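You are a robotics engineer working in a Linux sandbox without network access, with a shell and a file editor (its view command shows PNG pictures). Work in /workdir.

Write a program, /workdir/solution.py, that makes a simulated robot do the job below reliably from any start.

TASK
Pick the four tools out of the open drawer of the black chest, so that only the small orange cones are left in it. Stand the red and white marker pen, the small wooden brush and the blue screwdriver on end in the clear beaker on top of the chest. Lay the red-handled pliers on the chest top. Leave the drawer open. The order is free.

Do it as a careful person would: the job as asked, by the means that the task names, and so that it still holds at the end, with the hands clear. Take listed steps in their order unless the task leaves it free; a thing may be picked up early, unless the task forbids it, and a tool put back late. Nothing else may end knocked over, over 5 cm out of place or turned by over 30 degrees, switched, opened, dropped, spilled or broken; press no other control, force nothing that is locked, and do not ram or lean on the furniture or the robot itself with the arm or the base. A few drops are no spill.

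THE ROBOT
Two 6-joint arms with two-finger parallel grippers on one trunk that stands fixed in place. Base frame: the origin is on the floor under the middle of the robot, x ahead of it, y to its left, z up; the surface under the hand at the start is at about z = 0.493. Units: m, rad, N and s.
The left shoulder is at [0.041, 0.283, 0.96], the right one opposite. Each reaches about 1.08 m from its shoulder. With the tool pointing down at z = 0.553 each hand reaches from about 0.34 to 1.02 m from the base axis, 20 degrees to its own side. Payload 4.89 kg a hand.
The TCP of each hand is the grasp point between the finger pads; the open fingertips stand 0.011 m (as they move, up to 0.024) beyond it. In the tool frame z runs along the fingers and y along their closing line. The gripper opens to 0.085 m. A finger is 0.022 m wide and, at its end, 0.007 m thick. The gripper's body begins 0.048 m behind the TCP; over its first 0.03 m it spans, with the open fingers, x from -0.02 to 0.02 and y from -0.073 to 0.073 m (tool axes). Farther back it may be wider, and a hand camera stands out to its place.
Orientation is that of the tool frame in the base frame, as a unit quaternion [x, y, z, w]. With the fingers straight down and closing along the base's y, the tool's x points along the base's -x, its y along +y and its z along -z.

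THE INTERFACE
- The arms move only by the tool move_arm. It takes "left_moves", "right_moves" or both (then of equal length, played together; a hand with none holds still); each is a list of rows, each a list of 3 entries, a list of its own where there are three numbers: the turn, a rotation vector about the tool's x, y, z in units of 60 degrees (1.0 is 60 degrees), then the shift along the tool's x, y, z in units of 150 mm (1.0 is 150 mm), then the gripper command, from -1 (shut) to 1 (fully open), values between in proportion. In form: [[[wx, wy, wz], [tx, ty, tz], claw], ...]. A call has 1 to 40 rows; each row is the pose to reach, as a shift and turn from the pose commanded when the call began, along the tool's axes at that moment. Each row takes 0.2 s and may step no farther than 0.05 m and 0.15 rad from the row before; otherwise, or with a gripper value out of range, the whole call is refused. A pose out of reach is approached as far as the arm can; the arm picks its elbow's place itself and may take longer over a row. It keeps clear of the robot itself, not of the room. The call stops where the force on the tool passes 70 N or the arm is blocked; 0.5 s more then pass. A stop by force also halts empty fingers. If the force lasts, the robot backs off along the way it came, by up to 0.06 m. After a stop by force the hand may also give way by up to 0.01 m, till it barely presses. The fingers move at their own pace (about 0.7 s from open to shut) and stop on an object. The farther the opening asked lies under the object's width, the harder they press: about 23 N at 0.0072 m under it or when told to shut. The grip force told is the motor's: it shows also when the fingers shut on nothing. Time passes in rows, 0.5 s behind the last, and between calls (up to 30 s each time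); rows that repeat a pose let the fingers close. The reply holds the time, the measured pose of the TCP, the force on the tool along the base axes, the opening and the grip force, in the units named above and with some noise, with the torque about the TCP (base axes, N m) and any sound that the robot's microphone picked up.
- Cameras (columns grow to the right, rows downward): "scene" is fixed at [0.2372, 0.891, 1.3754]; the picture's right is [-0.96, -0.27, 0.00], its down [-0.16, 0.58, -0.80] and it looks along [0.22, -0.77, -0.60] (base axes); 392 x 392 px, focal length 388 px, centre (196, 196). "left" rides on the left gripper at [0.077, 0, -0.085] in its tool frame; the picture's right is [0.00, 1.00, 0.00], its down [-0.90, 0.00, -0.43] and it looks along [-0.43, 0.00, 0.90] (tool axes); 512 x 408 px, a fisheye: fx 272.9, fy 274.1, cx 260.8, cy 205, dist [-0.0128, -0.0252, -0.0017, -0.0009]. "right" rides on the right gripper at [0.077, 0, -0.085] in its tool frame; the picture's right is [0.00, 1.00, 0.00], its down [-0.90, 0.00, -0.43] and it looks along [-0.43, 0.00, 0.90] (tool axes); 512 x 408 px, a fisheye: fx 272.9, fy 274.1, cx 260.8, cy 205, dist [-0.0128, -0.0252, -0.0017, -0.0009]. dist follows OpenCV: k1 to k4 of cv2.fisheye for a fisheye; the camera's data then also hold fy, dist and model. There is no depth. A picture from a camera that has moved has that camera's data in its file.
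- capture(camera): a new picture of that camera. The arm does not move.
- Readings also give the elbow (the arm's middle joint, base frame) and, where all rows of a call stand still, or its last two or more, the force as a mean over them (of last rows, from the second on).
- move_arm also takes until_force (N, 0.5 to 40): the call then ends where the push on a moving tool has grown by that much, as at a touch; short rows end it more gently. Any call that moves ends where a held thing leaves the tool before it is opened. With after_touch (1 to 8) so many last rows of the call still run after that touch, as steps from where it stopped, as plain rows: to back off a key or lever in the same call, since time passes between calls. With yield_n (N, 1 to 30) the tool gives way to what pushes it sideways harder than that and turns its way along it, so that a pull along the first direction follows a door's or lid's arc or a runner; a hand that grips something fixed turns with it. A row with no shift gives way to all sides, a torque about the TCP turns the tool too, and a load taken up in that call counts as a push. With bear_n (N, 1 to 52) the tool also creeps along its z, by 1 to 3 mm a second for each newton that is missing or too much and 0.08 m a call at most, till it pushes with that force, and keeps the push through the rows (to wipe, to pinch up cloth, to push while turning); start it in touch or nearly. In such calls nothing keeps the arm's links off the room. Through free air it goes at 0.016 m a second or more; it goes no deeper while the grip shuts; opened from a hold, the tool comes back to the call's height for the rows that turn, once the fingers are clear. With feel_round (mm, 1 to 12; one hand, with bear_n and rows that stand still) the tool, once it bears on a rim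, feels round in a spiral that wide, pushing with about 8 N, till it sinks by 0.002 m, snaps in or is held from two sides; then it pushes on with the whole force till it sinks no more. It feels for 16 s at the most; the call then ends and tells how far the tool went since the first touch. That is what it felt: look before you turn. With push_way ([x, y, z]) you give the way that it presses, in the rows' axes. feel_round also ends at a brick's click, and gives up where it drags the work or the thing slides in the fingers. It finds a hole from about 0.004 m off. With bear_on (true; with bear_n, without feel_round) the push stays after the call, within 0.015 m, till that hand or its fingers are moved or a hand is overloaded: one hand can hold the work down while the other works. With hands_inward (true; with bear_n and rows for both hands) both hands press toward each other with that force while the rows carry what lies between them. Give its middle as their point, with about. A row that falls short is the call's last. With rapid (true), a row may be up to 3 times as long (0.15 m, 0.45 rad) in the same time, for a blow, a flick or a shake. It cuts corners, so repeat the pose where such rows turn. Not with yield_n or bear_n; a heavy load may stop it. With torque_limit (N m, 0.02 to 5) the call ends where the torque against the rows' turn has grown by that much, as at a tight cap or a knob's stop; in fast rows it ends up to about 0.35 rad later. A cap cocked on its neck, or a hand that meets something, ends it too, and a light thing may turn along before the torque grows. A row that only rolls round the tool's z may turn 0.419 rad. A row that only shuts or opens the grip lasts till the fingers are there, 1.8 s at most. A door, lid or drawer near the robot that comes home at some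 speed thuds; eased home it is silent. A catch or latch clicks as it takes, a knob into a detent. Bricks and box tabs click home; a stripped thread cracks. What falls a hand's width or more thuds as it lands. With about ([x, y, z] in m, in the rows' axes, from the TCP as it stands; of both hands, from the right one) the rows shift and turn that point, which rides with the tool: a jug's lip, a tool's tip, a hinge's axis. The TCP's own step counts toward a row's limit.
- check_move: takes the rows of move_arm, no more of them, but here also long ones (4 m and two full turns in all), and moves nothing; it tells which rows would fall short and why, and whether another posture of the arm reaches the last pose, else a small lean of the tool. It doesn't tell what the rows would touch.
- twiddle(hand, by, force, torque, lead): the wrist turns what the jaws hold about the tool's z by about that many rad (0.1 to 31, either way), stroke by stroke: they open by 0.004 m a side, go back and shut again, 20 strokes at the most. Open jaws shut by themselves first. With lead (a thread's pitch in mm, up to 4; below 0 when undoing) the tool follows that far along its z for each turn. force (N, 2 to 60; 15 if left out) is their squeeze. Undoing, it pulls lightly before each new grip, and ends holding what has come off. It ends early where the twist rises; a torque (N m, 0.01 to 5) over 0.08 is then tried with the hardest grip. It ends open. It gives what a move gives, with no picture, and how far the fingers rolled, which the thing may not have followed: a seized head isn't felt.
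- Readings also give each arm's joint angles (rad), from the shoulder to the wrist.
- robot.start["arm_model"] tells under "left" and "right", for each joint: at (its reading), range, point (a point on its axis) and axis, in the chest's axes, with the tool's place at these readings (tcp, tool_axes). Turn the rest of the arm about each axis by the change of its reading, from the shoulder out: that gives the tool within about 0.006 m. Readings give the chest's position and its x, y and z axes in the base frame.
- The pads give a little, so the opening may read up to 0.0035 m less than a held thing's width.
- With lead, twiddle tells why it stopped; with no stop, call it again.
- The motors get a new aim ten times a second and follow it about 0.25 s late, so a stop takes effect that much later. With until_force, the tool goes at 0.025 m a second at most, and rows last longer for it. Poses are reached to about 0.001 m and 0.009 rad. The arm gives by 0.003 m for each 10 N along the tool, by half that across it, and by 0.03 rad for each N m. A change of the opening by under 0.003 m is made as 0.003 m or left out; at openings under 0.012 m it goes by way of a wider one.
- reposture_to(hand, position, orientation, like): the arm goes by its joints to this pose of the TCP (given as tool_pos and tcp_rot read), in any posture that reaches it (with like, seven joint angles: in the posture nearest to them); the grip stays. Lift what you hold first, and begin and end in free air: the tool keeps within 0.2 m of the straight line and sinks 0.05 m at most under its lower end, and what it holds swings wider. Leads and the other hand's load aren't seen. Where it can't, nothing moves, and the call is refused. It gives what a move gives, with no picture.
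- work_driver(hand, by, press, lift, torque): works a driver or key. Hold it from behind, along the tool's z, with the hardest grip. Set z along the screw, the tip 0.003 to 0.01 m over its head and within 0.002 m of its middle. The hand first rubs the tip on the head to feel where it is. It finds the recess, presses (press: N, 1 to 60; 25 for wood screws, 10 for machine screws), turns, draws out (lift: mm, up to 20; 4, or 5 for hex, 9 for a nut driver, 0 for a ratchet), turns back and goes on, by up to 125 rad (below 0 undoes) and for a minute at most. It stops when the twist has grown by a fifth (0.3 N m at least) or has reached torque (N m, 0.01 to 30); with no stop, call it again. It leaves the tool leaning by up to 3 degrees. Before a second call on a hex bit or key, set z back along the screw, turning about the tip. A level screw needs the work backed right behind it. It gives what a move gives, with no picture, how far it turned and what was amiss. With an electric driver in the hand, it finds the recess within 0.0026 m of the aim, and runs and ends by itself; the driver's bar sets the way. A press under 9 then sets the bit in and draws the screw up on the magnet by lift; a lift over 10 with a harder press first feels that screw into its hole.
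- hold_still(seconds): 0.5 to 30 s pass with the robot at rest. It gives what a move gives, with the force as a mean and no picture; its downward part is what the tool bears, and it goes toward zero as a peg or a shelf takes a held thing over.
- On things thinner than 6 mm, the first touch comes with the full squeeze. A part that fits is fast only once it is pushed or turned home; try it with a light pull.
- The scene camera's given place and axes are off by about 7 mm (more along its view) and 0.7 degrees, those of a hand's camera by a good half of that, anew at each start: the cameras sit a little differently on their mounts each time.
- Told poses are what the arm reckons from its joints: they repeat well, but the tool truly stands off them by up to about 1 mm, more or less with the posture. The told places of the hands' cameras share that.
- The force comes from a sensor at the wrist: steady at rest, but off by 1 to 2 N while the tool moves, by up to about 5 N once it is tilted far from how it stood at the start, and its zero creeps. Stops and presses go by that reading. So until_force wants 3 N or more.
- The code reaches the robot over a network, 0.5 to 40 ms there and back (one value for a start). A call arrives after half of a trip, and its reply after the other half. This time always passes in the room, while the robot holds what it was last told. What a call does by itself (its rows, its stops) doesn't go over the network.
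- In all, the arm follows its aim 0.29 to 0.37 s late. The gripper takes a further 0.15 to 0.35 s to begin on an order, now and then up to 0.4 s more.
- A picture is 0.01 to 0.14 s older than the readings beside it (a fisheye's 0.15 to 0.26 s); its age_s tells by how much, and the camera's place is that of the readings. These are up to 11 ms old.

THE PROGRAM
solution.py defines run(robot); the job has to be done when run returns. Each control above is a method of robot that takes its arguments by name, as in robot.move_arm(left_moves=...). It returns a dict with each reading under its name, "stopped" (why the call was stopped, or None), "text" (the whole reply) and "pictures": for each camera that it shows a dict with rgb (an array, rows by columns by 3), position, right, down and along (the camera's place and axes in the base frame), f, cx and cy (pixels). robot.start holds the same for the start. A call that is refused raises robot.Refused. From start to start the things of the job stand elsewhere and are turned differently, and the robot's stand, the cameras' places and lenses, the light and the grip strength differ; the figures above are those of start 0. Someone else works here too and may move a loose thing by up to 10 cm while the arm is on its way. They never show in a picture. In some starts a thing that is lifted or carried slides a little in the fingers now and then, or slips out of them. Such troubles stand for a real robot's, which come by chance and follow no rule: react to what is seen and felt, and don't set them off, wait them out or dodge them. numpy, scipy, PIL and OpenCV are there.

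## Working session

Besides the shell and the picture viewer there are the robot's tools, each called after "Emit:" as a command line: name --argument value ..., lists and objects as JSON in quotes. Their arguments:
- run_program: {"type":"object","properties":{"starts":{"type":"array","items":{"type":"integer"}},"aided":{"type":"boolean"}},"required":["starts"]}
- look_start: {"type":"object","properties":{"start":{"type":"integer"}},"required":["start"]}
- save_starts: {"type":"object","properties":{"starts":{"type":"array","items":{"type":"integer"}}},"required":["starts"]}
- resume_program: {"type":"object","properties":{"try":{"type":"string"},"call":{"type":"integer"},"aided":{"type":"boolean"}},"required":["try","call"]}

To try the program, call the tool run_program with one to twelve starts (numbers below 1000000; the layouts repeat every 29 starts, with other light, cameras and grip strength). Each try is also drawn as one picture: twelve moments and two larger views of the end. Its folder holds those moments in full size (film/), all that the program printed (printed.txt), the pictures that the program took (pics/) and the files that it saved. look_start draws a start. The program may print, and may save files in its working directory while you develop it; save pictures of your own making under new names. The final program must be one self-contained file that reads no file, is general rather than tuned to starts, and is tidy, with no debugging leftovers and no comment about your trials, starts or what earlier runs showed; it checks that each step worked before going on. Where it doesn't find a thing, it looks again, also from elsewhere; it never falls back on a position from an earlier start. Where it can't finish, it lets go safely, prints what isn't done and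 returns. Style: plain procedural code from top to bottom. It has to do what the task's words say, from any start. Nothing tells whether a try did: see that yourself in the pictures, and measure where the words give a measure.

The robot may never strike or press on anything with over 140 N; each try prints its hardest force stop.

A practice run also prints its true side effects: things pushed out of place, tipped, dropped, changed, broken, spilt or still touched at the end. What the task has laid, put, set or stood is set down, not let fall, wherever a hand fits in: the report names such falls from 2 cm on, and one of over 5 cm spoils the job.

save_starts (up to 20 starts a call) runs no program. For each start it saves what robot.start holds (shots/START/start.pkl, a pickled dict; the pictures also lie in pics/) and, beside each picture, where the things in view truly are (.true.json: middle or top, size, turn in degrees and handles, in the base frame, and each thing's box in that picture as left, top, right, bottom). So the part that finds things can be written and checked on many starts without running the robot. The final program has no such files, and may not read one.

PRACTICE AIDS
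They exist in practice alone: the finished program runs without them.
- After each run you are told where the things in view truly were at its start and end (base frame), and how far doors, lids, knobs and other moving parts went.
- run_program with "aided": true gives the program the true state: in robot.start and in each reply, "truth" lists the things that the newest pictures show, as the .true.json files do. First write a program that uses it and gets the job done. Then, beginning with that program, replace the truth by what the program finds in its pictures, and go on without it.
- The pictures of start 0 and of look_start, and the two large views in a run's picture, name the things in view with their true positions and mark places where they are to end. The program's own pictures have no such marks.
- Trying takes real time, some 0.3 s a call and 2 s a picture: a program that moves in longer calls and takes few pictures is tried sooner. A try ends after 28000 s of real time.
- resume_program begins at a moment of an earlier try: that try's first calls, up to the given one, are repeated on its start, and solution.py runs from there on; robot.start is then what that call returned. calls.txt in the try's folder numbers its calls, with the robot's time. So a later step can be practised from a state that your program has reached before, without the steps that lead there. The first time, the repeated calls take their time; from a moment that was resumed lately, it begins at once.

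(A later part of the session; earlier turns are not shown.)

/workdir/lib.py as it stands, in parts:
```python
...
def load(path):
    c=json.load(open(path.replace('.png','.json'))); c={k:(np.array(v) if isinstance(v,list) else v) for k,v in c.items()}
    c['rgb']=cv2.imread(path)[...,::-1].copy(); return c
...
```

```bash
cd /workdir && cat parts/4_look.py parts/5_plan.py
```

```text
def viewpoint(hand, target, yaws, pitches, distances):
    """The free pose that has the target in the clear part of the hand's picture; early options are preferred."""
    frames = np.array([orient(yaw, np.radians(pitch)) for pitch in pitches for yaw in yaws for _ in distances])
    ranges = np.resize(distances, len(frames))
    places = target - frames @ CAMERA_PLACE - ranges[:, None] * (frames @ [-0.11, 0.0, 0.99])
    gaps = clearance(hand, places, frames, FULL_OPENING)
    if gaps.max() < 0.02:
        return None
    first = np.argmax(gaps >= 0.02)
    return places[first], frames[first]


def look(hand, target, yaws, pitches, distances):
    """A picture of the target from the first of these viewpoints that the hand can take, or None."""
    view = viewpoint(hand, np.asarray(target), yaws, pitches, distances)
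    if view is None:
        return None
    bring(hand, *view, FULL_OPENING)
    return snap(hand)


def trust(thing):
    return thing.score + 0.5 * thing.seen + 0.5 * thing.steepness


def note(picture, expected=()):
    """Bring the list of lying tools up to date from a picture of the drawer; returns the cones in it."""
    things = spot(picture, FLOOR, expected)
    log('    see', *[f'{t.name}:{t.score:.2f}/{t.margin:.2f}/{t.seen:.2f}/{t.steepness:.2f}@{t.place[:2].round(4)},{np.degrees(t.yaw) % 360:.0f}' for t in things if t.name != 'cone'], sum(t.name == 'cone' for t in things))
    for thing in things:
        known = world.lying.get(thing.name)
        if thing.name != "cone" and (known is None or trust(thing) > trust(known)):
            world.lying[thing.name] = thing
    return [thing for thing in things if thing.name == "cone"]


def survey(hand):
    middle = from_chest([np.mean(drawer_span()), -0.3 if hand == "right" else 0.1, FLOOR])
    return look(hand, middle, [np.pi], [5, -5], [0.42, 0.36])


def calibrate(hand):
    """Find the cones, and from several views of them the mounting error of the hand's camera."""
    pictures = [survey(hand)]
    if not world.cones:
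        world.cones = note(pictures[0])
    middle = np.mean([cone.place for cone in world.cones], 0)
    side = 1 if hand == "right" else -1
    for yaws, pitches, distances in (([np.pi / 2], [5 * side, -10, -20], [0.22, 0.26]),
                                     ([-0.2 * side, -0.5 * side], [5], [0.3]),
                                     ([-np.pi / 2], [25, 15], [0.22, 0.26]), ([np.pi], [0], [0.2, 0.24])):
        pictures.append(look(hand, middle, yaws, pitches, distances))
    pictures = [picture for picture in pictures if picture]
    fit = fit_mount(pictures, world.cones)
    log(hand, 'mount', fit.mount.round(4), fit.error, fit.count, len(world.cones))
    world.mount[hand] = fit.mount
    for cone, place in zip(world.cones, fit.places):
        cone.place[:2] = place
    return pictures


def search_drawer(name, near=None):
    """Look for a tool, first where it is thought to be, then along the whole drawer from high and from close."""
    world.lying.pop(name, None)
    lane = np.mean(drawer_span())
    views = [] if near is None else [(near, 0.25)]
    views += [(from_chest([lane, y, FLOOR]), 0.4) for y in (-0.3, 0.1)]
    views += [(from_chest([lane + x, y, FLOOR]), 0.25) for y in (-0.45, -0.2, 0.05, 0.3, 0.48) for x in (-0.08, 0.08)]
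    for target, distance in views:
        hand = min(HANDS, key=lambda h: abs(target[1] - world.base[h][1]) - 0.3 * (h == world.active))
        picture = look(hand, target, [np.pi, np.pi - 0.4, np.pi + 0.4], [0, -10, 10, -20, 20], [distance, distance + 0.06])
        if picture:
            note(picture)
        if name in world.lying:
            return True
    return False


def find_beaker():
    pictures = [look("right", from_chest([-0.02, y, BEAKER_RIM - 0.04]), [np.pi], [-25, -35, -45], [0.4])
                for y in (-0.45, -0.25)]
    place, score, other = find_rim([p for p in pictures if p], (-0.19, -0.62), (0.19, 0.05))
    log('beaker', place.round(4), score, other)
    world.beaker = place


# ---------------------------------------------------------------- planning

def width_at(name, spot):
    discs = outline(name)
    near = discs[np.abs(discs[:, 0] - spot) < 0.011]
    return 2 * (np.abs(near[:, 1]) + near[:, 2]).max()


def make_grip(hand, name, spot, facing, pitch, spare):
    """A pinch across a lying tool, with the fingertips just off the surface.

    The camera's side of the hand looks along facing * u. The record holds the tool's place in the hand."""
    width, pitch = width_at(name, spot), np.radians(pitch)
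    along, up = np.array([np.cos(pitch), 0, np.sin(pitch)]), np.array([np.sin(pitch), 0, -np.cos(pitch)])
    corner = np.array([-FINGER_HALF_WIDTH * np.sign(pitch), 0.0, finger_reach(width)])
    line = corner + (THICKNESS[name] / 2 - FINGER_GAP) * up + np.outer(np.arange(-0.03, 0.03, 0.0005), along)
    contact = line[(np.abs(line[:, 0]) < FINGER_HALF_WIDTH) & (line[:, 2] < corner[2])].mean(0)
    grip = Record(hand=hand, name=name, spot=spot, facing=facing, pitch=pitch, width=width, along=along,
                  opening=min(width + spare, FULL_OPENING), contact=contact, middle=contact - facing * spot * along)
    return shape_load(grip)


def shape_load(grip):
    """Add the held tool's spheres and its far end, in the tool frame."""
    discs = outline(grip.name)
    middles = grip.middle + np.outer(grip.facing * discs[:, 0], grip.along) + np.outer(discs[:, 1], [0, 1, 0])
    grip.spheres = np.column_stack([middles, np.minimum(discs[:, 2], THICKNESS[grip.name] / 2)])
    grip.foot = grip.middle + max(grip.facing * strip[i] for strip in SHAPES[grip.name] for i in (0, 3)) / 1000 * grip.along
    return grip


def grip_pose(grip, places, yaws):
    """The TCP's poses for this grip on a tool that lies at these places."""
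    frames = orient(np.asarray(yaws) + (np.pi if grip.facing < 0 else 0.0), grip.pitch)
    return places - frames @ grip.middle, frames


def hover(places, frames):
    return places + 0.03 * UP - 0.06 * frames[..., 2]


def grip_room(grip, places, yaws, enough=0.0):
    """The least clearance of the hand on its way in to this grip, for each place of the tool."""
    places, frames = grip_pose(grip, np.reshape(places, (-1, 3)), np.reshape(yaws, -1))
    room = clearance(grip.hand, places, frames, grip.opening, without=(grip.name,), touching=True)
    for share in (1.0, 0.6, 0.3):
        left = room > enough
        if left.any():
            on_way = places[left] + share * (hover(places[left], frames[left]) - places[left])
            room[left] = np.minimum(room[left], clearance(grip.hand, on_way, frames[left], grip.opening,
                                                          without=(grip.name,)))
    return room


def carrying_grips(name):
    return [make_grip(hand, name, spot, facing, pitch, spare)
            for spare in (0.022, 0.012) for pitch in (0, 15, -15, 30, -30, 45, -45) for spot in CARRY_SPOTS[name]
            for hand in HANDS for facing in (1, -1)]


def standing_grips(name):
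    """Slanted grips near one end, so that a turn of the hand by less than a right angle stands the tool up."""
    return [make_grip(hand, name, spot, -np.sign(spot), pitch, 0.022)
            for hand in HANDS for pitch in (45, 35, 25) for spot in STAND_SPOTS[name]]


def usable(grips, thing):
    """Those of the grips that have room at a lying tool: the roomy ones first, else in the order given."""
    rooms = [grip_room(grip, thing.place, thing.yaw)[0] for grip in grips]
    order = sorted(range(len(grips)), key=lambda i: -min(int(rooms[i] / 0.004), 3))
    return [grips[i] for i in order if rooms[i] > 0.003]


def free_places(name, surface):
    """Places and yaws at which a tool can lie well clear of everything."""
    front, back = drawer_span()
    low, high = ((front, -DRAWER_SIDE), (back, DRAWER_SIDE)) if surface == FLOOR else ((-0.22, -0.64), (0.2, 0.64))
    grid = np.array(list(itertools.product(np.arange(low[0] + 0.06, high[0] - 0.05, 0.02),
                                           np.arange(low[1] + 0.08, high[1] - 0.07, 0.03),
                                           np.radians(np.arange(0, 360, 15)))))
    places = from_chest(np.column_stack([grid[:, :2], np.full(len(grid), surface + THICKNESS[name] / 2)]))
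    yaws = grid[:, 2] + world.chest[2]
    discs = outline(name)[::2]
    points = (places[:, None] + discs[:, :1] * heading(yaws)[:, None] + discs[:, 1:2] * heading(yaws + np.pi / 2)[:, None])
    local = to_chest(points)
    free = ((local[..., :2] > np.add(low, 0.04)) & (local[..., :2] < np.subtract(high, 0.04))).all((1, 2))
    free[free] = (post_gaps(points[free], posts(without=(name,))).min((1, 2)) > 0.04) \
        & (box_gaps(local[free], furniture()[2:]).min((1, 2)) > (0.04 if surface == FLOOR else 0.018))
    if surface == TOP:
        free &= np.linalg.norm(places[:, :2] - world.beaker[:2], axis=1) > 0.22
    return places[free], yaws[free]


def plan_lay(grip, thing, surface, next_grips=()):
    """The nearest free place to lay a tool with this grip, such that one of the next grips has room there."""
    places, yaws = free_places(thing.name, surface)
    swing = np.abs((yaws - thing.yaw + np.pi) % (2 * np.pi) - np.pi)
    order = np.argsort(np.linalg.norm(places - thing.place, axis=1) + 0.03 * swing)
    places, yaws = places[order], yaws[order]
    for following in next_grips or [None]:
        fit = posture(grip.hand, *grip_pose(grip, places, yaws))[0]
        if following:
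            fit &= posture(following.hand, *grip_pose(following, places, yaws))[0]
        for chunk in np.array_split(np.flatnonzero(fit), 1 + fit.sum() // 100):
            if following and len(chunk):
                chunk = chunk[np.minimum.reduce([grip_room(following, places[chunk] + shift, yaws[chunk], 0.015)
                                                 for shift in 0.012 * heading(np.arange(3) * 2.1)]) > 0.015]
            if len(chunk):
                chunk = chunk[grip_room(grip, places[chunk], yaws[chunk], 0.015) > 0.015]
            if len(chunk):
                return grip_pose(grip, places[chunk[0]], yaws[chunk[0]])
    return None


def disc_places(name, places, yaws):
    """The middles of a tool's discs, for any array of its places and yaws."""
    discs = outline(name)
    return (places[..., None, :] + discs[:, :1] * heading(yaws)[..., None, :]
            + discs[:, 1:2] * heading(yaws + np.pi / 2)[..., None, :])


def pushes(thing):
    """How a tool slides and swings under pushes at its sides and ends, in steps of 5 mm.

    The pliers' handles are pushed from outside only, since they would swing open. Returns the tool's places and
    yaws, the places of the contact, the push's directions, and which steps do no harm."""
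    name, discs = thing.name, outline(thing.name)
    rows = [(*disc, way, way) for disc in discs for way in (np.pi / 2, -np.pi / 2)
            if abs(disc[0]) > 0.01 and disc[1] * way <= 0]
    rows += [(*disc, way, way + skew) for disc, way in ((discs[0], 0.0), (discs[-1], np.pi))
             for skew in (-0.3, 0.0, 0.3) if disc[1] == 0]
    u, v, radius, inward, force = np.array(rows).T[..., None]
    u, v = u - radius * np.cos(inward), v - radius * np.sin(inward)
    spin = (u * np.sin(force) - v * np.cos(force)) / 0.05 ** 2
    step = 0.005 / np.hypot(np.cos(force) - spin * v, np.sin(force) + spin * u)
    yaws = thing.yaw + spin * step * np.arange(15)
    shifts = step[..., None] * heading(yaws + force)
    places = thing.place + np.cumsum(shifts, 1) - shifts
    front, back = drawer_span()
    depth = to_chest(disc_places(name, places, yaws))[..., 0]
    by_wall = np.maximum((front + discs[:, 2] - depth).max(2), 0) - np.maximum((depth + discs[:, 2] - back).max(2), 0)
    by_wall -= by_wall[:, :1]
    places += by_wall[..., None] * heading(world.chest[2])
    harmless = (np.abs(yaws - thing.yaw) < 1.0) & (by_wall * np.cos(yaws + force - world.chest[2]) > -0.001)
    points = disc_places(name, places, yaws)
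    harmless &= np.abs(to_chest(points)[..., 1]).max(2) < DRAWER_SIDE
    for others, margin in ((posts(without=TOOLS), 0.025), (posts(without=(name,)), 0.005)):
        gaps = (post_gaps(points, others).min(3) - discs[:, 2]).min(2)
        harmless &= gaps > np.minimum(margin, gaps[:, :1] - 0.002)
    contacts = places + u[..., None] * heading(yaws) + v[..., None] * heading(yaws + np.pi / 2)
    return places, yaws, contacts, heading(yaws + inward), np.logical_and.accumulate(harmless, 1)


def pushing_holds(hand, height, top):
    """Ways to hold the shut hand with its lowest edge at a height over the surface.

    For each: the frame, the TCP's offset from a point on the surface, and the pads under top as seen from there."""
    spheres, count = hand_spheres(0.0)
    frames = np.array([orient(world.chest[2] + way * np.pi / 6, tilt) @ turn(UP, twist * np.pi / 2)
                       for tilt in (0.2, 0.4, 0.55, 0.68) for way in range(12) for twist in range(4)])
    balls, radii = spheres[:count, :3] @ frames.transpose(0, 2, 1), spheres[:count, 3]
    heights = height - (balls[..., 2] - radii).min(1)
    low = balls[..., 2] + heights[:, None] < top
    middles = (balls * low[..., None]).sum(1) / low.sum(1)[:, None] * [1, 1, 0]
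    return Record(hand=hand, frames=frames, offsets=np.outer(heights, UP) - middles,
                  balls=(balls - middles[:, None]) * low[..., None], radii=radii * low)


def fit_push(both_holds, thing, contacts, ways=None):
    """The roomiest way to lead the shut fingers along the contacts, beside the tool or (without ways) on it."""
    fits = []
    for holds in both_holds:
        paths = contacts * [1, 1, 0] + thing.surface * UP + holds.offsets[:, None]
        rise = hover(0 * UP, holds.frames)
        if ways is not None:
            reach = (np.einsum("hbk,sk->hsb", holds.balls, ways) + holds.radii[:, None]).max(2)
            paths -= (reach + 0.004 * (np.arange(len(ways)) == 0))[..., None] * ways
        checks = [(paths[:, step] + share * rise, (thing.name,), 0.0)
                  for step, share in ((0, 0), (0, 1), (0, 0.5), (-1, 0), (-1, 1), (len(contacts) // 2, 0))]
        if ways is not None:
            checks += [(paths[:, 0] + share * rise, (), 0.004) for share in (0.0, 0.15)]
        gaps = np.full(len(paths), 0.008)
        for places, without, grace in checks:
            left = gaps > 0.002
            if left.any():
                gaps[left] = np.minimum(gaps[left], grace + clearance(holds.hand, places[left], holds.frames[left], 0.0,
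                                                                      without, touching=True))
        fits += [Record(hand=holds.hand, places=paths[i], frame=holds.frames[i], gap=gaps[i], pressing=ways is None)
                 for i in np.flatnonzero(gaps > 0.002)]
    return max(fits, key=lambda fit: fit.gap - 0.01 * fit.frame[2, 2], default=None)


def plan_push(thing):
    """The push with shut fingers that best brings a tool out to where it can be gripped; or None."""
    name, thickness = thing.name, THICKNESS[thing.name]
    lane = np.mean(drawer_span())
    places, yaws, contacts, ways, harmless = pushes(thing)
    index, last = np.nonzero(harmless & np.isin(np.arange(15), (0, 4, 7, 10, 14)))
    grips = [grip for grip in carrying_grips(name) if grip.opening > grip.width + 0.02 and abs(grip.pitch) < 0.6]
    room = np.max([clearance(grip.hand, *grip_pose(grip, places[index, last], yaws[index, last]), grip.opening,
                             (name,), touching=True) for grip in grips], 0)
    sideways = np.abs(ways[index, 0] @ heading(thing.yaw + np.pi / 2))
    worth = np.minimum(room, 0.024) + 0.012 * sideways - 0.2 * np.abs(to_chest(places[index, last])[:, 0] - lane)
    holds = [pushing_holds(hand, 0.35 * thickness - 0.0018, max(thickness, 0.011)) for hand in HANDS]
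    for option in np.argsort(0.0001 * last - worth):
        if last[option] and (name not in DRAW_SPOTS or room[option] > 0.008 and sideways[option] > 0.5):
            steps = index[option], slice(last[option] + 1)
            plan = fit_push(holds, thing, contacts[steps], ways[steps])
            if plan:
                plan.place, plan.yaw, plan.after = places[steps][-1], yaws[steps][-1], room[option]
                return plan
    way = heading(world.chest[2]) * np.sign(lane - to_chest(thing.place)[0])
    holds = [pushing_holds(hand, thickness, thickness + 0.0045) for hand in HANDS]
    for begin, spot in itertools.product((-0.003, 0.0, 0.002, 0.004), DRAW_SPOTS.get(name, ())):
        plan = fit_push(holds, thing, lay_out(thing, (spot, 0.0)) + np.outer(np.linspace(begin, 0.035, 8), way))
        if plan:
            plan.place, plan.yaw, plan.after = thing.place + (0.012 if name=='marker' else 0.035) * way, thing.yaw, -1
            return plan
    return None


def standing_pose(grip, bearing, foot, lean):
    """The TCP's pose with the held tool's far end at foot and its top leaning by the level vector lean (rad)."""
    slant = np.arctan2(grip.along[2], grip.along[0])
    frame = turn(np.cross(UP, lean), 1.0) @ orient(bearing + np.pi, slant - np.pi / 2)
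    return foot - frame @ grip.foot, frame


def plan_stand(grip, refused=()):
    """How to stand a held tool in the beaker, leaning on the rim apart from the others; or None.

    The plan's poses: for a look at the beaker, over its mouth, in its mouth, and standing."""
    centre = world.beaker * [1, 1, 0]
    radius = THICKNESS[grip.name] / 2
    rim = world.beaker + (BEAKER_BORE + 0.002) * heading(np.linspace(0, 2 * np.pi, 48))
    taken = list(world.stood.values())
    others = [centre + heading(side) * (BEAKER_BORE + 0.1 * (z - 0.94)) + z * UP
              for side in taken for z in (0.92, 0.93, 0.94, 0.95, 0.958)]
    obstacles = np.vstack([rim] + others)
    sizes = np.where(np.arange(len(obstacles)) < len(rim), 0.002, 0.008)
    hand_parts, _ = hand_spheres(grip.width + RELEASE)
    out = centre - world.base[grip.hand]
    plans = []
    for bearing in np.arctan2(out[1], out[0]) + np.radians([0, 15, -15, 30, -30, 45, -45, 60, -60]):
        for side in bearing + np.radians(np.arange(0, 360, 30)):
            foot = centre - 0.002 * heading(side)
            lean = heading(side) * (BEAKER_BORE - radius + 0.002 - 0.006) / (BEAKER_RIM - BEAKER_BOTTOM)
            mouth = centre + 0.008 * heading(side) * bool(taken)
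            poses = [standing_pose(grip, bearing, mouth + (BEAKER_RIM + 0.055) * UP - 0.11 * heading(bearing), 0 * UP),
                     standing_pose(grip, bearing, mouth + (BEAKER_RIM + 0.025) * UP, 0 * UP),
                     standing_pose(grip, bearing, mouth + (BEAKER_RIM - 0.03) * UP, 0 * UP),
                     standing_pose(grip, bearing, foot + BEAKER_BOTTOM * UP, lean)]
            parts = poses[-1][0] + hand_parts[:, :3] @ poses[-1][1].T
            near = (np.linalg.norm(parts[:, None] - obstacles, axis=2) - hand_parts[:, 3:] - sizes).min()
            apart = min([abs((side - other + np.pi) % (2 * np.pi) - np.pi) for other in [*taken, *refused]], default=0)
            plans.append(Record(poses=poses, side=side, bearing=bearing, near=near, apart=apart))
    places, frames = [np.array([pose[i] for plan in plans for pose in plan.poses]) for i in (0, 1)]
    rooms = clearance(grip.hand, places, frames, grip.width + RELEASE, without=("beaker",)).reshape(len(plans), -1).min(1)
    for plan, room in zip(plans, rooms):
        far_side = abs(abs((plan.side - plan.bearing + np.pi) % (2 * np.pi) - np.pi) - 1.0) if not taken else 0
        plan.worth = min(room, 0.03) + 2 * min(plan.near, 0.012) + 0.012 * min(plan.apart, 2.1) - 0.004 * far_side \
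            if room > 0.008 else -1
    best = max(plans, key=lambda plan: round(plan.worth, 3))
    return best if best.worth > -1 else None
```

```bash
cd /workdir && cat parts/6_act.py parts/9_run.py; cat lib.py off.py pics.py show.py
```

```text
# ---------------------------------------------------------------- handling

def touch_down(hand, place, frame, beyond=0.005):
    """Lower the hand to a pose until it touches. Returns how far above the pose that was, or None."""
    stopped = slide(hand, place + 0.005 * UP, frame, 0.004, until_force=4) \
        or slide(hand, place - beyond * UP, frame, 0.0008, until_force=3)
    return pose_of(hand)[0][2] - place[2] if stopped else None


def back_off(hand):
    place, frame = pose_of(hand)
    slide(hand, hover(place, frame), step=0.012)


def sight(hand, name):
    """Look at a tool from close by and note where it lies now. Returns how far that is from where it was."""
    before = world.lying.pop(name)
    note(snap(hand), [before])
    if name not in world.lying:
        raise Trouble(f"the {name} is not where it was")
    ends = [(-0.06, 0.0), (0.06, 0.0)]
    return np.linalg.norm(lay_out(world.lying[name], ends) - lay_out(before, ends), axis=1).max()


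def push(name, plan):
    hand, thing = plan.hand, world.lying[name]
    log('push', name, hand, plan.pressing, plan.after, plan.gap, 'to', plan.place.round(4), np.degrees(plan.yaw) % 360)
    bring(hand, hover(plan.places[0], plan.frame), plan.frame, 0.0)
    snap(hand)
    frames = [plan.frame] * len(plan.places)
    if plan.pressing:
        early = touch_down(hand, plan.places[0], plan.frame, 0.006)
        if early is not None and early < 0.005:
            places = np.linspace(plan.places[0], plan.places[-1], 18) + early * UP
            follow(hand, places, [plan.frame] * 18, bear_n=4, push_way=(-UP @ plan.frame).tolist())
    else:
        slide(hand, plan.places[0], plan.frame, 0.003, until_force=4)
        early = pose_of(hand)[0][2] - plan.places[0][2]
        snap(hand)
        if early < THICKNESS[name] / 2:
            follow(hand, plan.places[1:] + max(early, 0) * UP, frames[1:], until_force=12)
            slide(hand, pose_of(hand)[0] + 0.003 * unit(plan.places[-2] - plan.places[-1]))
    back_off(hand)
    search_drawer(name, (thing.place + plan.place) / 2)


def pick(grip):
    hand, name = grip.hand, grip.name
    log('pick', name, hand, np.degrees(grip.pitch).round(), grip.spot, grip.facing, grip.opening)
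    thing = world.lying[name]
    place, frame = grip_pose(grip, thing.place, thing.yaw)
    bring(hand, hover(place, frame), frame, grip.opening)
    moved = sight(hand, name)
    thing = world.lying[name]
    if moved > 0.015 or grip_room(grip, thing.place, thing.yaw)[0] < 0.001:
        raise Trouble(f"the {name} lies otherwise than planned")
    place, frame = grip_pose(grip, thing.place, thing.yaw)
    slide(hand, hover(place, frame), frame)
    sink = FINGER_GAP - (finger_reach(grip.width) - finger_reach(grip.opening)) * frame[2, 2]
    early = touch_down(hand, place - sink * UP, frame)
    log('  early', early)
    if early is None or abs(early) > 0.0035:
        back_off(hand)
        del world.lying[name]
        raise Trouble(f"the fingers did not meet the surface beside the {name}")
    slide(hand, place + early * UP, frame, 0.004)
    set_opening(hand, 0.0)
    del world.lying[name]
    if not 0.5 * grip.width < opening_of(hand) < grip.width + 0.008:
        set_opening(hand, grip.opening)
        back_off(hand)
        raise Trouble(f"the fingers missed the {name}")
    world.held[hand] = grip
    grip.gap = opening_of(hand)
    slide(hand, place + 0.012 * UP, frame, 0.004)
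    slide(hand, hover(place, frame), frame)
    check_hold(grip)
    snap(hand)


def check_hold(grip):
    if opening_of(grip.hand) < 0.4 * grip.gap:
        raise Trouble(f"the {grip.name} slipped out of the fingers")


def lay(grip, place, frame, surface):
    hand, name = grip.hand, grip.name
    travel(hand, hover(place, frame), frame)
    snap(hand)
    early = touch_down(hand, place, frame)
    log('  lay', early)
    check_hold(grip)
    set_opening(hand, grip.opening)
    del world.held[hand]
    along = grip.facing * frame @ grip.along
    world.lying[name] = Record(name=name, place=place + frame @ grip.middle, yaw=np.arctan2(along[1], along[0]),
                               surface=surface, score=0, seen=0, steepness=0)
    back_off(hand)
    snap(hand)


def sight_beaker(hand, reach):
    """Find the beaker in a new picture, near where it was. Returns how far it is from there."""
    middle = to_chest(world.beaker)[:2]
    place, score, other = find_rim([snap(hand)], middle - reach, middle + reach)
    log('  rim', place.round(4), round(score, 2), round(other, 2))
    moved = np.linalg.norm(place - world.beaker)
    if score > 0.25:
        world.beaker = place
    return moved


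def stand(grip):
    hand, name = grip.hand, grip.name
    plan = plan_stand(grip)
    travel(hand, *plan.poses[0])
    sight_beaker(hand, 0.12)
    plan = plan_stand(grip)
    travel(hand, *plan.poses[1])
    sight_beaker(hand, 0.03)
    plan = plan_stand(grip)
    log('  plan', np.degrees([plan.bearing, plan.side, plan.side - plan.bearing]).round(), plan.near)
    slide(hand, *plan.poses[1])
    check_hold(grip)
    slide(hand, *plan.poses[2], 0.003, until_force=3)
    early = touch_down(hand, *plan.poses[3], 0.015)
    log('  stand', early)
    snap(hand)
    set_opening(hand, grip.width + RELEASE)
    del world.held[hand]
    world.stood[name] = plan.side
    place, frame = pose_of(hand)
    slide(hand, place - 0.05 * frame[:, 2], step=0.005)
    slide(hand, place - 0.10 * frame[:, 2])
    snap(hand)


def advance(name):
    """Take the next step with a tool: deliver it if it can be gripped for that, else bring it to lie better."""
    if name not in world.lying and not search_drawer(name):
        raise Trouble(f"the {name} is not to be seen")
    thing = world.lying[name]
    finals = [] if name == "pliers" else [grip for grip in standing_grips(name) if plan_stand(grip)]
    for grip in usable(finals, thing):
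        pick(grip)
        stand(grip)
        world.done.append(name)
        return
    for grip in usable(carrying_grips(name), thing):
        surface = TOP if name == "pliers" else FLOOR
        goal = plan_lay(grip, thing, surface, finals)
        if goal:
            pick(grip)
            lay(grip, *goal, surface)
            if name == "pliers":
                world.done.append(name)
            return
    plan = plan_push(thing)
    if plan is None:
        raise Trouble(f"no way to get at the {name}")
    push(name, plan)


def setup(robot):
    world.robot, world.reading, world.active = robot, robot.start, None
    world.base = {h: np.add(robot.start["arm_model"][h]["point"][0], robot.start["chest position"]) for h in HANDS}
    world.mount = {hand: np.zeros(6) for hand in HANDS}
    world.asked = {hand: FULL_OPENING for hand in HANDS}
    world.cones, world.lying, world.held, world.stood, world.done, world.beaker = [], {}, {}, {}, [], None


def first_pictures():
    return [as_picture(hand, world.robot.start["pictures"][hand], FULL_OPENING) for hand in HANDS]


def run(robot):
    setup(robot)
    world.chest, _ = find_chest(first_pictures())
    find_beaker()
    right, left = calibrate("right"), calibrate("left")
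    world.chest, _ = find_chest(first_pictures(), world.chest)
    log(world.chest)
    world.lying = {}
    note(right[0])
    note(left[0])
    for name in TOOLS:
        for _ in range(8):
            try:
                if name not in world.done:
                    advance(name)
            except Trouble as trouble:
                print(trouble)
                log('TROUBLE', trouble)
                for hand, grip in list(world.held.items()):
                    snap(hand)
                    if opening_of(hand) < 0.4 * grip.gap:
                        del world.held[hand]
                if world.held or 'not to be seen' in str(trouble):
                    return
    park("right")
    park("left")
import numpy as np, cv2, json, pickle
from scipy.spatial.transform import Rotation as Rot
def project(cam, P):
    d = np.asarray(P, float) - cam["position"]
    x, y, z = d @ np.asarray(cam["right"]), d @ np.asarray(cam["down"]), d @ np.asarray(cam["along"])
    if "dist" in cam:
        r = np.maximum(np.hypot(x, y), 1e-9); t = np.arctan2(r, z); k = cam["dist"]; t2=t*t
        s = t * (1 + t2*(k[0] + t2*(k[1] + t2*(k[2] + t2*k[3])))) / r
        s = np.where(t<1.35,s,1e3/r)
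    else:
        s = 1 / np.maximum(z, 1e-6)
    return np.stack([cam["cx"] + cam["f"] * x * s, cam["cy"] + cam.get("fy", cam["f"]) * y * s], -1)
def ray(cam, uv):
    uv=np.asarray(uv,float)
    x=(uv[...,0]-cam['cx'])/cam['f']; y=(uv[...,1]-cam['cy'])/cam.get('fy',cam['f'])
    if 'dist' in cam:
        td=np.maximum(np.hypot(x,y),1e-9); t=td.copy(); k=cam['dist']
        for _ in range(12):
            t2=t*t; t=td/(1 + t2*(k[0] + t2*(k[1] + t2*(k[2] + t2*k[3]))))
        x,y,z=x/td*np.sin(t),y/td*np.sin(t),np.cos(t)
    else: z=np.ones_like(x)
    d=x[...,None]*np.asarray(cam['right'])+y[...,None]*np.asarray(cam['down'])+z[...,None]*np.asarray(cam['along'])
    return d/np.linalg.norm(d,axis=-1,keepdims=True)
def onz(cam,uv,z):
    d=ray(cam,uv); p=np.asarray(cam['position'])
    return p+d*((z-p[2])/d[...,2])[...,None]
def tri(obs):
    A=np.zeros((3,3));b=np.zeros(3)
    for cam,uv in obs:
        d=ray(cam,uv); M=np.eye(3)-np.outer(d,d); A+=M; b+=M@cam['position']
    p=np.linalg.solve(A,b)
    return p.round(4),[float(np.linalg.norm(project(c,p)-uv).round(1)) for c,uv in obs]
def load(path):
    c=json.load(open(path.replace('.png','.json'))); c={k:(np.array(v) if isinstance(v,list) else v) for k,v in c.items()}
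    c['rgb']=cv2.imread(path)[...,::-1].copy(); return c
def shot(s): return pickle.load(open(f'/workdir/shots/{s}/start.pkl','rb'))
def truth(s):
    T={}
    for c in ['scene','left','right']:
        for t in json.load(open(f'/workdir/shots/{s}/pics/000_{c}.true.json'))['things']: T[t['name']]=t
    return T
def save(name,im): cv2.imwrite(f'/workdir/v/{name}.png',np.ascontiguousarray(im[...,::-1] if im.ndim==3 else im))
def montage(ims,n):
    h=max(i.shape[0] for i in ims); w=max(i.shape[1] for i in ims)
    ims=[np.pad(i if i.ndim==3 else np.dstack([i]*3),((0,h-i.shape[0]),(0,w-i.shape[1]),(0,0))) for i in ims]
    while len(ims)%n: ims.append(np.zeros_like(ims[0]))
    return np.vstack([np.hstack(ims[i:i+n]) for i in range(0,len(ims),n)])
def gamma(im,g=0.6): return (255*(im/255.)**g).astype(np.uint8)
def drawbox(im,cam,lo,hi,col,k=1):
    import itertools
    for ax in range(3):
        o=[a for a in range(3) if a!=ax]
        for s in itertools.product([0,1],repeat=2):
            P=np.zeros((40,3)); P[:,ax]=np.linspace(lo[ax],hi[ax],40)
            for a,b in zip(o,s): P[:,a]=(lo,hi)[b][a]
            uv=(project(cam,P)+0.5)*k-0.5
            for a,b in zip(uv[:-1],uv[1:]):
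                if np.abs(a).max()<3000 and np.abs(b).max()<3000: cv2.line(im,tuple((a*16).astype(int)),tuple((b*16).astype(int)),col,1,cv2.LINE_AA,4)
import subprocess; subprocess.run('cat parts/[0-8]*.py > sol.py',shell=True,cwd='/workdir')
from lib import shot,truth,load,save,montage,gamma
import numpy as np,time,glob,cv2,sys
import sol
from sol import *
def init(s):
    d=shot(s%29); world.mount={h:np.zeros(6) for h in HANDS}; world.reading=d
    world.base={h:np.add(d['arm_model'][h]['point'][0],d['chest position']) for h in HANDS}
    world.asked = {h: FULL_OPENING for h in HANDS}
    world.cones, world.lying, world.held, world.stood, world.beaker = [], {}, {}, {}, None
    world.chest=np.array([*truth(s%29)['black chest top']['top'][:2],0,-0.537])
def pic(f,opening=0.085):
    return as_picture('left' if 'left' in f.split('/')[-1] else 'right',load(f),opening)
NAMES={'pliers':'pliers','marker':'marker pen','brush':'dusting brush','screwdriver':'precision screwdriver'}
def err(s,t):
    if t.name=='cone': return ''
    T=truth(s%29)[NAMES[t.name]]; yaw=np.radians(180 if t.name=='screwdriver' else T['yaw']); d=t.place-T['centre']
    return f"({d@heading(yaw)*1000:.1f},{d@heading(yaw+np.pi/2)*1000:.1f},{(np.degrees(t.yaw-yaw)+180)%360-180:.1f})"
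def true_world(s):
    init(s); T=truth(s%29)
    world.cones=[Record(name='cone',place=from_chest([x,y,FLOOR+0.0025]),yaw=0.) for x in (-0.446,-0.376) for y in (-0.32,-0.26,-0.2)]
    for n,full in NAMES.items():
        yaw=np.radians(180 if n=='screwdriver' else T[full]['yaw']); c=np.array(T[full]['centre'])
        if n=='pliers': c=c+0.008*heading(yaw+np.pi/2)
        c[2]=FLOOR+THICKNESS[n]/2
        world.lying[n]=Record(name=n,place=c,yaw=yaw,surface=FLOOR)
    world.beaker=np.array([*T['lab beaker']['centre'][:2],BEAKER_RIM])
    world.reading=dict(world.reading)
    for h in HANDS: world.reading[h+'_tool_pos']=[0.46,world.base[h][1]*1.15,1.16]
def gs(g): return f'{g.hand[0]}{np.degrees(g.pitch):.0f}'
import sys,glob,cv2,re
from lib import *
def snaps(run):
    """(file, context lines) for each snap in the log"""
    d=glob.glob(f'runs/{run}')[0]; fs=[f for f in sorted(glob.glob(d+'/pics/*.png'),key=lambda f:int(f.split('/')[-1].split('_')[0])) if '/000_' not in f]
    L=open(d+'/log.txt').read().split('\n'); idx=[i for i,l in enumerate(L) if l.startswith('    snap')]
    out=[]
    for f,i in zip(fs,idx):
        head=next((l for l in L[i::-1] if l and not l.startswith(' ')),'')
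        out.append((f,head,L[i+1]))
    return out
def tile(f,label='',crop=(0,340,50,470)):
    im=gamma(load(f)['rgb'][crop[0]:crop[1],crop[2]:crop[3]],0.75).copy(); cv2.putText(im,f.split('/')[1][4:]+' '+f.split('/')[-1][:-4]+' '+label,(3,14),0,0.45,(255,255,0),1); return im
import sys,glob,cv2
from lib import *
run=sys.argv[1]; a=int(sys.argv[2]); b=int(sys.argv[3]) if len(sys.argv)>3 else 9999
fs=[f for f in sorted(glob.glob(f'runs/{run}*/pics/*.png')) if a<=int(f.split('/')[-1].split('_')[0])<=b][:int(sys.argv[4]) if len(sys.argv)>4 else 16]
ims=[]
for f in fs:
    im=gamma(load(f)['rgb'][:330,70:450],0.75).copy(); cv2.putText(im,f.split('/')[-1][:-4],(3,14),0,0.5,(255,255,0),1); ims.append(im)
save('m',montage(ims,4)); print(len(fs))
```

```bash
cd /workdir && ls runs; ls runs/009_*; cat t5.py t6.py draw.py; cat parts/x_collect.py; for d in runs/009_*; do echo == $d; cat $d/printed.txt; done
```

```text
002_start1
004_start13
005_start0
005_start16
005_start24
005_start3
005_start6
005_start8
006_start0
007_start0
008_start16
008_start6
008_start8
009_start34
009_start35
009_start37
009_start45
runs/009_start34:
calls.txt
film
film.png
log.txt
pics
printed.txt
solution.py

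runs/009_start35:
calls.txt
film
film.png
log.txt
pics
printed.txt
solution.py

runs/009_start37:
calls.txt
film
film.png
log.txt
pics
printed.txt
solution.py

runs/009_start45:
calls.txt
film
film.png
log.txt
pics
printed.txt
solution.py
from off import *
for s in range(29):
    true_world(s); out=[]; t0=time.time()
    for n in TOOLS:
        th=world.lying[n]
        cg=usable(carrying_grips(n),th)
        if n=='pliers':
            g=next((g for g in cg if plan_lay(g,th,TOP)),None)
            out.append(f'pl:{gs(g)}' if g else f'pl:{"NOLAY" if cg else "DRAG"}')
        else:
            pl=[(g,plan_stand(g)) for g in standing_grips(n)]; sg=[g for g,p in pl if p]
            if n=='brush': out.append('['+','.join(gs(g) for g in sg)+']')
            p=next((p for g,p in pl if p),None)
            d=usable(sg,th)
            if d: o='direct '+gs(d[0])
            elif cg:
                g=next((g for g in cg[:6] if plan_lay(g,th,FLOOR,sg)),None); o='via '+gs(g) if g else 'NOLAY'
            else: o='DRAG'
            out.append(f'{n[:2]}:{o}'+(f'({np.degrees(p.side-p.bearing):.0f},{p.near*1000:.0f})' if p else ''))
            if p: world.stood[n]=p.side
        del world.lying[n]
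    print(s,*out,round(time.time()-t0))
from off import *
from draw import draw
import copy
ims=[]
for s in [int(a) for a in sys.argv[1:]] or [5,6,7,8,9,11,14,15,16,17,19,20,23,24,25,27]:
    true_world(s); out=[]; arrows=[]
    for n in TOOLS:
        for k in range(4):
            th=world.lying[n]
            if usable(carrying_grips(n),th): break
            t0=time.time(); p=plan_push(th)
            if p is None: out.append(f'{n}:NONE'); break
            z=p.frame[:,2]
            out.append(f'{n[:2]}:{p.hand[0]} tilt{np.degrees(np.arccos(-z[2])):.0f} n{len(p.places)} after{p.after*1000:.0f} gap{p.gap*1000:.0f} {time.time()-t0:.0f}s')
            arrows.append((p.places[0]+0.022*z,p.places[-1]+0.022*z))
            a=draw(arrows[-1:],label=str(s)); th.place,th.yaw=p.place,p.yaw
            ims.append((0.7*a+0.3*draw()).astype(np.uint8))
        del world.lying[n]
    print(s,*out)
save('m',montage(ims,3))
from off import *
def draw(extra=(),k=380,label=''):
    f,b=drawer_span(); im=np.full((int(0.42*k),int(1.25*k),3),255,np.uint8)
    P=lambda l:(int((0.625-l[1])*k*16),int((-0.14-l[0])*k*16))
    cv2.rectangle(im,P((f,0.593)),P((b,-0.593)),(0,0,0),1,cv2.LINE_AA,4)
    cv2.line(im,P((-0.217,0.6)),P((-0.217,-0.6)),(150,150,150),1,cv2.LINE_AA,4)
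    cv2.rectangle(im,P((-0.259,0.095)),P((-0.217,-0.095)),(150,150,150),1,cv2.LINE_AA,4)
    for c in world.cones: cv2.circle(im,P(to_chest(c.place)),int(0.016*k*16),(255,140,0),-1,cv2.LINE_AA,4)
    col=dict(pliers=(200,0,0),marker=(255,0,255),brush=(90,60,0),screwdriver=(0,0,255))
    for n,t in world.lying.items():
        d=outline(n)
        for p,r in zip(to_chest(lay_out(t,d)),d[:,2]): cv2.circle(im,P(p),int(max(r,0.003)*k*16),col[n],-1,cv2.LINE_AA,4)
    for a,b_ in extra: cv2.arrowedLine(im,P(to_chest(a)),P(to_chest(b_)),(0,160,0),1,cv2.LINE_AA,4)
    cv2.putText(im,label,(14,30),0,0.5,(0,0,0),1); return im
if __name__=='__main__':
    ims=[]
    for s in [5,6,7,8,9,11,14,15,16,17,19,20,23,24,25,27,3,2]:
        true_world(s); ims.append(draw(label=f'{s} x{world.chest[0]:.2f} y{world.chest[1]:.2f}'))
    save('m',montage(ims,3))
def setup(robot):
    world.robot, world.reading = robot, robot.start
    world.base = {h: np.add(robot.start["arm_model"][h]["point"][0], robot.start["chest position"]) for h in HANDS}
    world.mount = {h: np.zeros(6) for h in HANDS}
    world.asked = {h: FULL_OPENING for h in HANDS}
    world.cones, world.lying, world.held, world.stood, world.beaker = [], {}, {}, [], None
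    world.chest, q = find_chest([as_picture(h, robot.start["pictures"][h], FULL_OPENING) for h in HANDS])

def see(hand, target, yaws, pitches, dists, tag):
    v = viewpoint(hand, np.array(target), yaws, pitches, dists)
    if v is None:
        print('no view', tag); return
    travel(hand, *v); p = snap(hand); print(tag, hand, v[0].round(3), world.reading['time'])

def run(robot):
    setup(robot)
    b = [t for t in robot.start['truth'] if t['name']=='lab beaker'][0]['centre']
    park('left')
    see('right', from_chest([-0.02,-0.45,0.87]), [np.pi], [-25,-35,-45], [0.4], 'top1')
    see('right', from_chest([-0.02,-0.25,0.87]), [np.pi], [-25,-35,-45], [0.4], 'top2')
    see('right', [b[0],b[1],0.89], [np.pi,np.pi+0.3,np.pi-0.3], [0,-10,-20,-30,-40,-50], [0.22], 'beaker')
    see('right', from_chest([-0.35,-0.3,FLOOR]), [np.pi], [5], [0.42], 'survey')
    m = from_chest([-0.41,-0.26,FLOOR])
    see('right', m, [np.pi/2], [5], [0.22,0.26], 'c1')
    see('right', m, [-0.2,-0.5], [5], [0.3], 'c2')
    see('right', m, [-np.pi/2], [25,15], [0.22,0.26], 'c3')
    see('right', m, [np.pi], [0], [0.2,0.24], 'c4')
    park('right')
    see('left', from_chest([-0.35,0.1,FLOOR]), [np.pi], [5], [0.42], 'survey')
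    see('left', m, [np.pi/2], [-10,-20], [0.22,0.26], 'c1')
    see('left', m, [0.2,0.5], [5], [0.3], 'c2')
    see('left', m, [-np.pi/2], [25,15], [0.22,0.26], 'c3')
    see('left', m, [np.pi], [0], [0.2,0.24], 'c4')
== runs/009_start34
no free way for the right hand
== runs/009_start35
the pliers is not to be seen
== runs/009_start37
the fingers did not meet the surface beside the pliers
the right hand stopped on its way: stopped in row 7 (right hand): the held thing left the tool; the commanded pose is now the measured one
the screwdriver slipped out of the fingers
no free way for the right hand
== runs/009_start45
the pliers is not to be seen
```

View /workdir/start0/pics/000_scene.png

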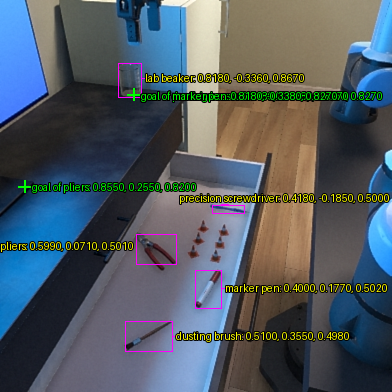

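```bash
cd /workdir && cat shots/0/pics/000_scene.true.json | python3 -c "
import json,sys
d=json.load(sys.stdin)
for k,v in d.items():
    if k=='things':
        for t in v: print(t)
    else: print(k,v)"; cat runs/009_start37/log.txt | cut -c1-220 | tail -n 120
```

```text
time_s 0.0
{'name': 'precision screwdriver', 'centre': [0.418, -0.185, 0.5], 'size': [0.012, 0.012, 0.113], 'yaw': -90.0, 'tilt': 90, 'foot_top_z': [0.493, 0.506], 'box': [212, 205, 244, 213]}
{'name': 'lab beaker', 'centre': [0.818, -0.336, 0.867], 'size': [0.075, 0.071, 0.095], 'yaw': -98.0, 'tilt': 0, 'foot_top_z': [0.82, 0.915], 'box': [118, 63, 141, 97]}
{'name': 'dusting brush', 'centre': [0.51, 0.355, 0.498], 'size': [0.13, 0.014, 0.008], 'yaw': 50.0, 'tilt': 0, 'foot_top_z': [0.493, 0.502], 'box': [125, 321, 172, 351]}
{'name': 'marker pen', 'centre': [0.4, 0.177, 0.502], 'size': [0.135, 0.02, 0.018], 'yaw': -102.0, 'tilt': 0, 'foot_top_z': [0.493, 0.511], 'box': [195, 270, 221, 308]}
{'name': 'pliers', 'centre': [0.599, 0.071, 0.501], 'size': [0.173, 0.04, 0.016], 'yaw': -36.0, 'tilt': 1, 'foot_top_z': [0.492, 0.51], 'handles': [[0.571, 0.101, 0.5]], 'box': [136, 234, 176, 264]}
{'name': 'black chest top', 'top': [0.855, 0.255, 0.82], 'size': [1.288, 0.438], 'yaw': -90.0}
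    right 26 {} t 503 [0.619  0.1039 0.6087] [-0.2  0.   0.1] 0.0384 None
    snap right
    see brush:0.87/0.00/1.00/0.83@[0.6059 0.2836],154 marker:0.85/0.12/1.00/0.91@[0.6173 0.1018],230 0
    right 1 {} t 507 [0.6177 0.1024 0.6079] [-0.1  0.1  0.9] 0.0384 None
    right 22 {'until_force': 4} t 512 [0.6178 0.1019 0.5208] [ 0.1 -0.7  0.3] 0.0384 None
    right 13 {'until_force': 3} t 514 [0.6173 0.1019 0.5158] [-0.3 -0.6  0.8] 0.0384 stopped in row 8 (
  early -0.00014068287034041393
    right 1 {} t 515 [0.6175 0.1018 0.5179] [-0.7 -0.3  0.4] 0.0384 None
    right 4 {} t 517 [0.6175 0.1018 0.5179] [-0.9 -0.4  0.1] 0.0167 None
    right 4 {} t 519 [0.6172 0.1018 0.5303] [ 0.2 -0.3  0.2] 0.0167 None
    right 8 {} t 521 [0.6172 0.1021 0.6083] [ 0.1 -0.4  0.3] 0.0167 None
    snap right
    right 40 {} t 524 [0.6734 0.1025 0.6078] [0.1 0.  0.6] 0.0 stopped in row 7 (right hand): the held thing left the tool; the commanded pose is now the measured one
TROUBLE the right hand stopped on its way: stopped in row 7 (right hand): the held thing left the tool; the commanded pose is now the measured one
    snap right
    right 27 {} t 532 [ 0.7434 -0.0947  0.8035] [ 0.2 -0.3  0.4] 0.0 None
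    right 4 {} t 534 [ 0.7435 -0.0946  0.8035] [-0.2  0.1  0.7] 0.0853 None
    snap right
    see screwdriver:0.90/0.03/1.00/0.93@[ 0.6155 -0.2345],180 brush:0.87/0.00/1.00/0.72@[0.6072 0.284 ],154 marker:0.83/0.28/1.00/0.88@[0.6735 0.1171],235 6
pick marker right 0.0 0.0 1 0.038
    right 4 {} t 550 [ 0.7435 -0.0946  0.8035] [-0.3 -0.1  0.5] 0.0381 None
    right 10 {} t 553 [0.6725 0.1174 0.6094] [-0.5 -0.1  0.9] 0.0381 None
    snap right
    see marker:0.82/0.04/1.00/0.91@[0.6756 0.118 ],234 1
    right 1 {} t 557 [0.6757 0.1175 0.6085] [-1.  -0.2  0.7] 0.0381 None
    right 22 {'until_force': 4} t 562 [0.6751 0.1176 0.5203] [-0.2 -0.6  0.3] 0.0381 None
    right 12 {'until_force': 3} t 565 [0.675  0.1174 0.516 ] [-0.8 -0.4  0.3] 0.0381 stopped in row 8 (
  early 5.931712965956404e-05
    right 1 {} t 566 [0.676  0.1177 0.5182] [-0.7  0.1  0.3] 0.0381 None
    right 4 {} t 568 [0.676  0.1177 0.5181] [-0.7  0.   0.3] 0.0167 None
    right 3 {} t 569 [0.6746 0.118  0.5297] [-0.1  0.  -0.3] 0.0167 None
    right 8 {} t 571 [0.6756 0.1186 0.609 ] [-0.4 -0.2  0. ] 0.0167 None
    snap right
    right 40 {} t 581 [0.7005 0.043  0.609 ] [ 0.5 -0.7  0. ] 0.0164 None
    right 10 {} t 584 [ 0.754  -0.1277  0.6079] [ 0.2 -0.3  0. ] 0.0164 None
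    snap right
    right 22 {'until_force': 4} t 590 [ 0.7548 -0.127   0.5232] [-0.3 -0.1  0. ] 0.0164 None
    right 13 {'until_force': 3} t 592 [ 0.7547 -0.127   0.5197] [ 0.6 -0.4  0.4] 0.0164 stopped in row 8 (
  lay 0.0016460184147347734
    right 4 {} t 594 [ 0.7546 -0.127   0.5197] [ 0.3 -0.2  0.4] 0.0384 None
    right 8 {} t 596 [ 0.7546 -0.1267  0.6095] [ 0.4 -0.7  0.3] 0.0384 None
    snap right
pick marker right 45.0 -0.054 1.0 0.038
    right 13 {} t 603 [ 0.7283 -0.2299  0.5914] [ 0.2 -0.1  0. ] 0.0384 None
    snap right
    see marker:0.86/0.26/1.00/0.88@[ 0.7552 -0.1214],76 6
    right 1 {} t 607 [ 0.729  -0.2242  0.591 ] [ 0.4 -0.4  0.1] 0.0384 None
    right 21 {'until_force': 4} t 612 [ 0.7394 -0.1829  0.5216] [ 0.1 -0.8  0.4] 0.0384 None
    right 13 {'until_force': 3} t 614 [ 0.7396 -0.1833  0.5172] [-0.3 -0.8  1.3] 0.0384 stopped in row 9 (
  early 0.00020031298428024868
    right 1 {} t 615 [ 0.7394 -0.1821  0.5188] [ 0.1 -0.9  0.6] 0.0384 None
    right 4 {} t 617 [ 0.7396 -0.183   0.519 ] [-0.1 -1.   0.7] 0.0167 None
    right 3 {} t 618 [ 0.7393 -0.1829  0.5305] [ 0.7 -0.4 -0.1] 0.0167 None
    right 8 {} t 621 [ 0.7297 -0.2238  0.5906] [ 0.4 -0.5  0.6] 0.0167 None
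    snap right
    right 39 {} t 631 [ 0.7746 -0.3226  1.1007] [-0.7 -0.1  0.1] 0.0167 None
    snap right
  rim [ 0.886  -0.2988  0.914 ] 0.19 0.17
    right 6 {} t 635 [ 0.8823 -0.3053  1.0705] [-1.5 -0.4  0.1] 0.0167 None
    snap right
  rim [ 0.885  -0.2998  0.914 ] 0.38 0.06
  plan [ 8. 38. 30.] 0.013574543540020275
    right 2 {} t 638 [ 0.869  -0.3023  1.0702] [-0.3 -0.6 -0.8] 0.0167 None
    right 19 {'until_force': 3} t 642 [ 0.8681 -0.3026  1.0155] [-0.3 -0.6 -0.3] 0.0167 None
    right 16 {'until_force': 4} t 646 [ 0.8881 -0.2867  0.9606] [-0.6 -1.1 -0.8] 0.0167 None
    right 25 {'until_force': 3} t 648 [ 0.8881 -0.2863  0.9569] [ 0.1 -0.5  0.5] 0.0167 stopped in row 9 (
  stand 0.001281265839850776
    snap right
    right 4 {} t 651 [ 0.8881 -0.2863  0.9569] [-0.2 -0.5 -0.2] 0.0264 None
    right 10 {} t 654 [ 0.8599 -0.2861  0.9971] [-1.  -1.5 -0.6] 0.0264 None
    right 6 {} t 656 [ 0.8307 -0.2868  1.0398] [-0.8 -0.4 -0.9] 0.0264 None
    snap right
pick screwdriver left 0.0 -0.03 -1 0.0335
    right 15 {} t 668 [ 0.4597 -0.4809  1.1608] [ 0.3 -0.3 -0.4] 0.0264 None
    left 4 {} t 670 [0.4607 0.4835 1.1602] [ 0.   0.9 -0.2] 0.0344 None
    left 26 {} t 676 [ 0.616  -0.1189  0.6961] [0.3 0.6 0.3] 0.0344 None
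    left 5 {} t 678 [ 0.6461 -0.2346  0.609 ] [-0.4  0.4 -0.3] 0.0344 None
    snap left
    see screwdriver:0.89/0.01/1.00/0.87@[ 0.6143 -0.2357],180 brush:0.69/0.00/1.00/0.79@[ 0.7115 -0.3855],1 3
    left 1 {} t 682 [ 0.6448 -0.2358  0.6091] [-0.3  0.3 -0.3] 0.0344 None
    left 22 {'until_force': 4} t 687 [ 0.6444 -0.2351  0.5208] [-0.5  0.4  0.2] 0.0344 None
    left 12 {'until_force': 3} t 689 [ 0.6441 -0.235   0.5165] [-0.3  1.3  0.1] 0.0344 stopped in row 9 (
  early 7.174909675122798e-05
    left 1 {} t 690 [ 0.6444 -0.2362  0.5175] [ 0.2  1.1 -0.6] 0.0344 None
    left 4 {} t 692 [ 0.6445 -0.2358  0.5188] [0.  0.9 0. ] 0.0121 None
    left 3 {} t 693 [ 0.6443 -0.2357  0.5292] [-0.8  0.5 -0.2] 0.0121 None
    left 8 {} t 696 [ 0.6447 -0.2353  0.6085] [-0.3  0.5 -0.3] 0.0121 None
    snap left
    left 36 {} t 705 [0.6854 0.0023 0.6091] [-0.3  0.3 -0.1] 0.0121 None
    left 26 {} t 711 [0.7112 0.1722 0.607 ] [-0.5 -0.1  0. ] 0.0121 None
    snap left
    left 21 {'until_force': 4} t 715 [0.7126 0.1726 0.5546] [-0.4  0.8 -0.3] 0.0 stopped in row 14 (left hand): the held thing left the tool; the commanded pose is now the measured one
  lay 0.03650002173913458
TROUBLE the screwdriver slipped out of the fingers
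    snap left
    left 14 {} t 720 [ 0.7435 -0.0947  0.8033] [-0.1  0.5  0.3] 0.0 None
    left 4 {} t 722 [ 0.7433 -0.0947  0.8041] [0.3 0.6 0.1] 0.0853 None
    snap left
    see screwdriver:0.94/0.02/1.00/0.80@[0.7084 0.1898],92 brush:0.80/0.00/0.96/0.72@[0.6099 0.2794],155 6
pick screwdriver right 45.0 -0.05 1.0 0.0345
    left 25 {} t 734 [0.4613 0.4837 1.1598] [-0.3 -0.1 -0.8] 0.0853 None
    right 36 {} t 742 [0.7121 0.0883 0.5911] [ 0.6 -0.8  0.9] 0.0264 None
    right 4 {} t 744 [0.7122 0.0882 0.5912] [ 0.2 -0.8  1.1] 0.0344 None
    snap right
    see brush:0.91/0.00/1.00/0.69@[0.6064 0.2841],154 screwdriver:0.89/0.02/1.00/0.90@[0.7103 0.191 ],92 0
    right 1 {} t 748 [0.7139 0.0889 0.5911] [ 0.7 -1.5  0.7] 0.0344 None
    right 21 {'until_force': 4} t 752 [0.7118 0.1315 0.5227] [ 0.1 -0.5  0.6] 0.0344 None
    right 14 {'until_force': 3} t 755 [0.7123 0.1316 0.5174] [ 0. -1.  1.] 0.0344 stopped in row 11 
  early 0.00012641383591793787
    right 1 {} t 756 [0.7122 0.1317 0.5186] [ 0.  -0.9  0.6] 0.0344 None
    right 4 {} t 758 [0.7122 0.1318 0.5186] [-0.1 -0.9  0.3] 0.0124 None
    right 4 {} t 759 [0.7125 0.131  0.5307] [ 1.  -0.6 -0.4] 0.0124 None
    right 8 {} t 762 [0.7138 0.0892 0.591 ] [-0.2 -0.3 -0.3] 0.0124 None
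    snap right
    right 40 {} t 772 [ 0.7734 -0.1793  1.0419] [-1.6 -0.6 -1.1] 0.0124 None
    right 7 {} t 774 [ 0.7843 -0.2292  1.0974] [-1.7  0.8 -0.6] 0.0124 None
    snap right
  rim [ 0.801  -0.3104  0.914 ] 0.21 0.2
TROUBLE no free way for the right hand
    snap right
```

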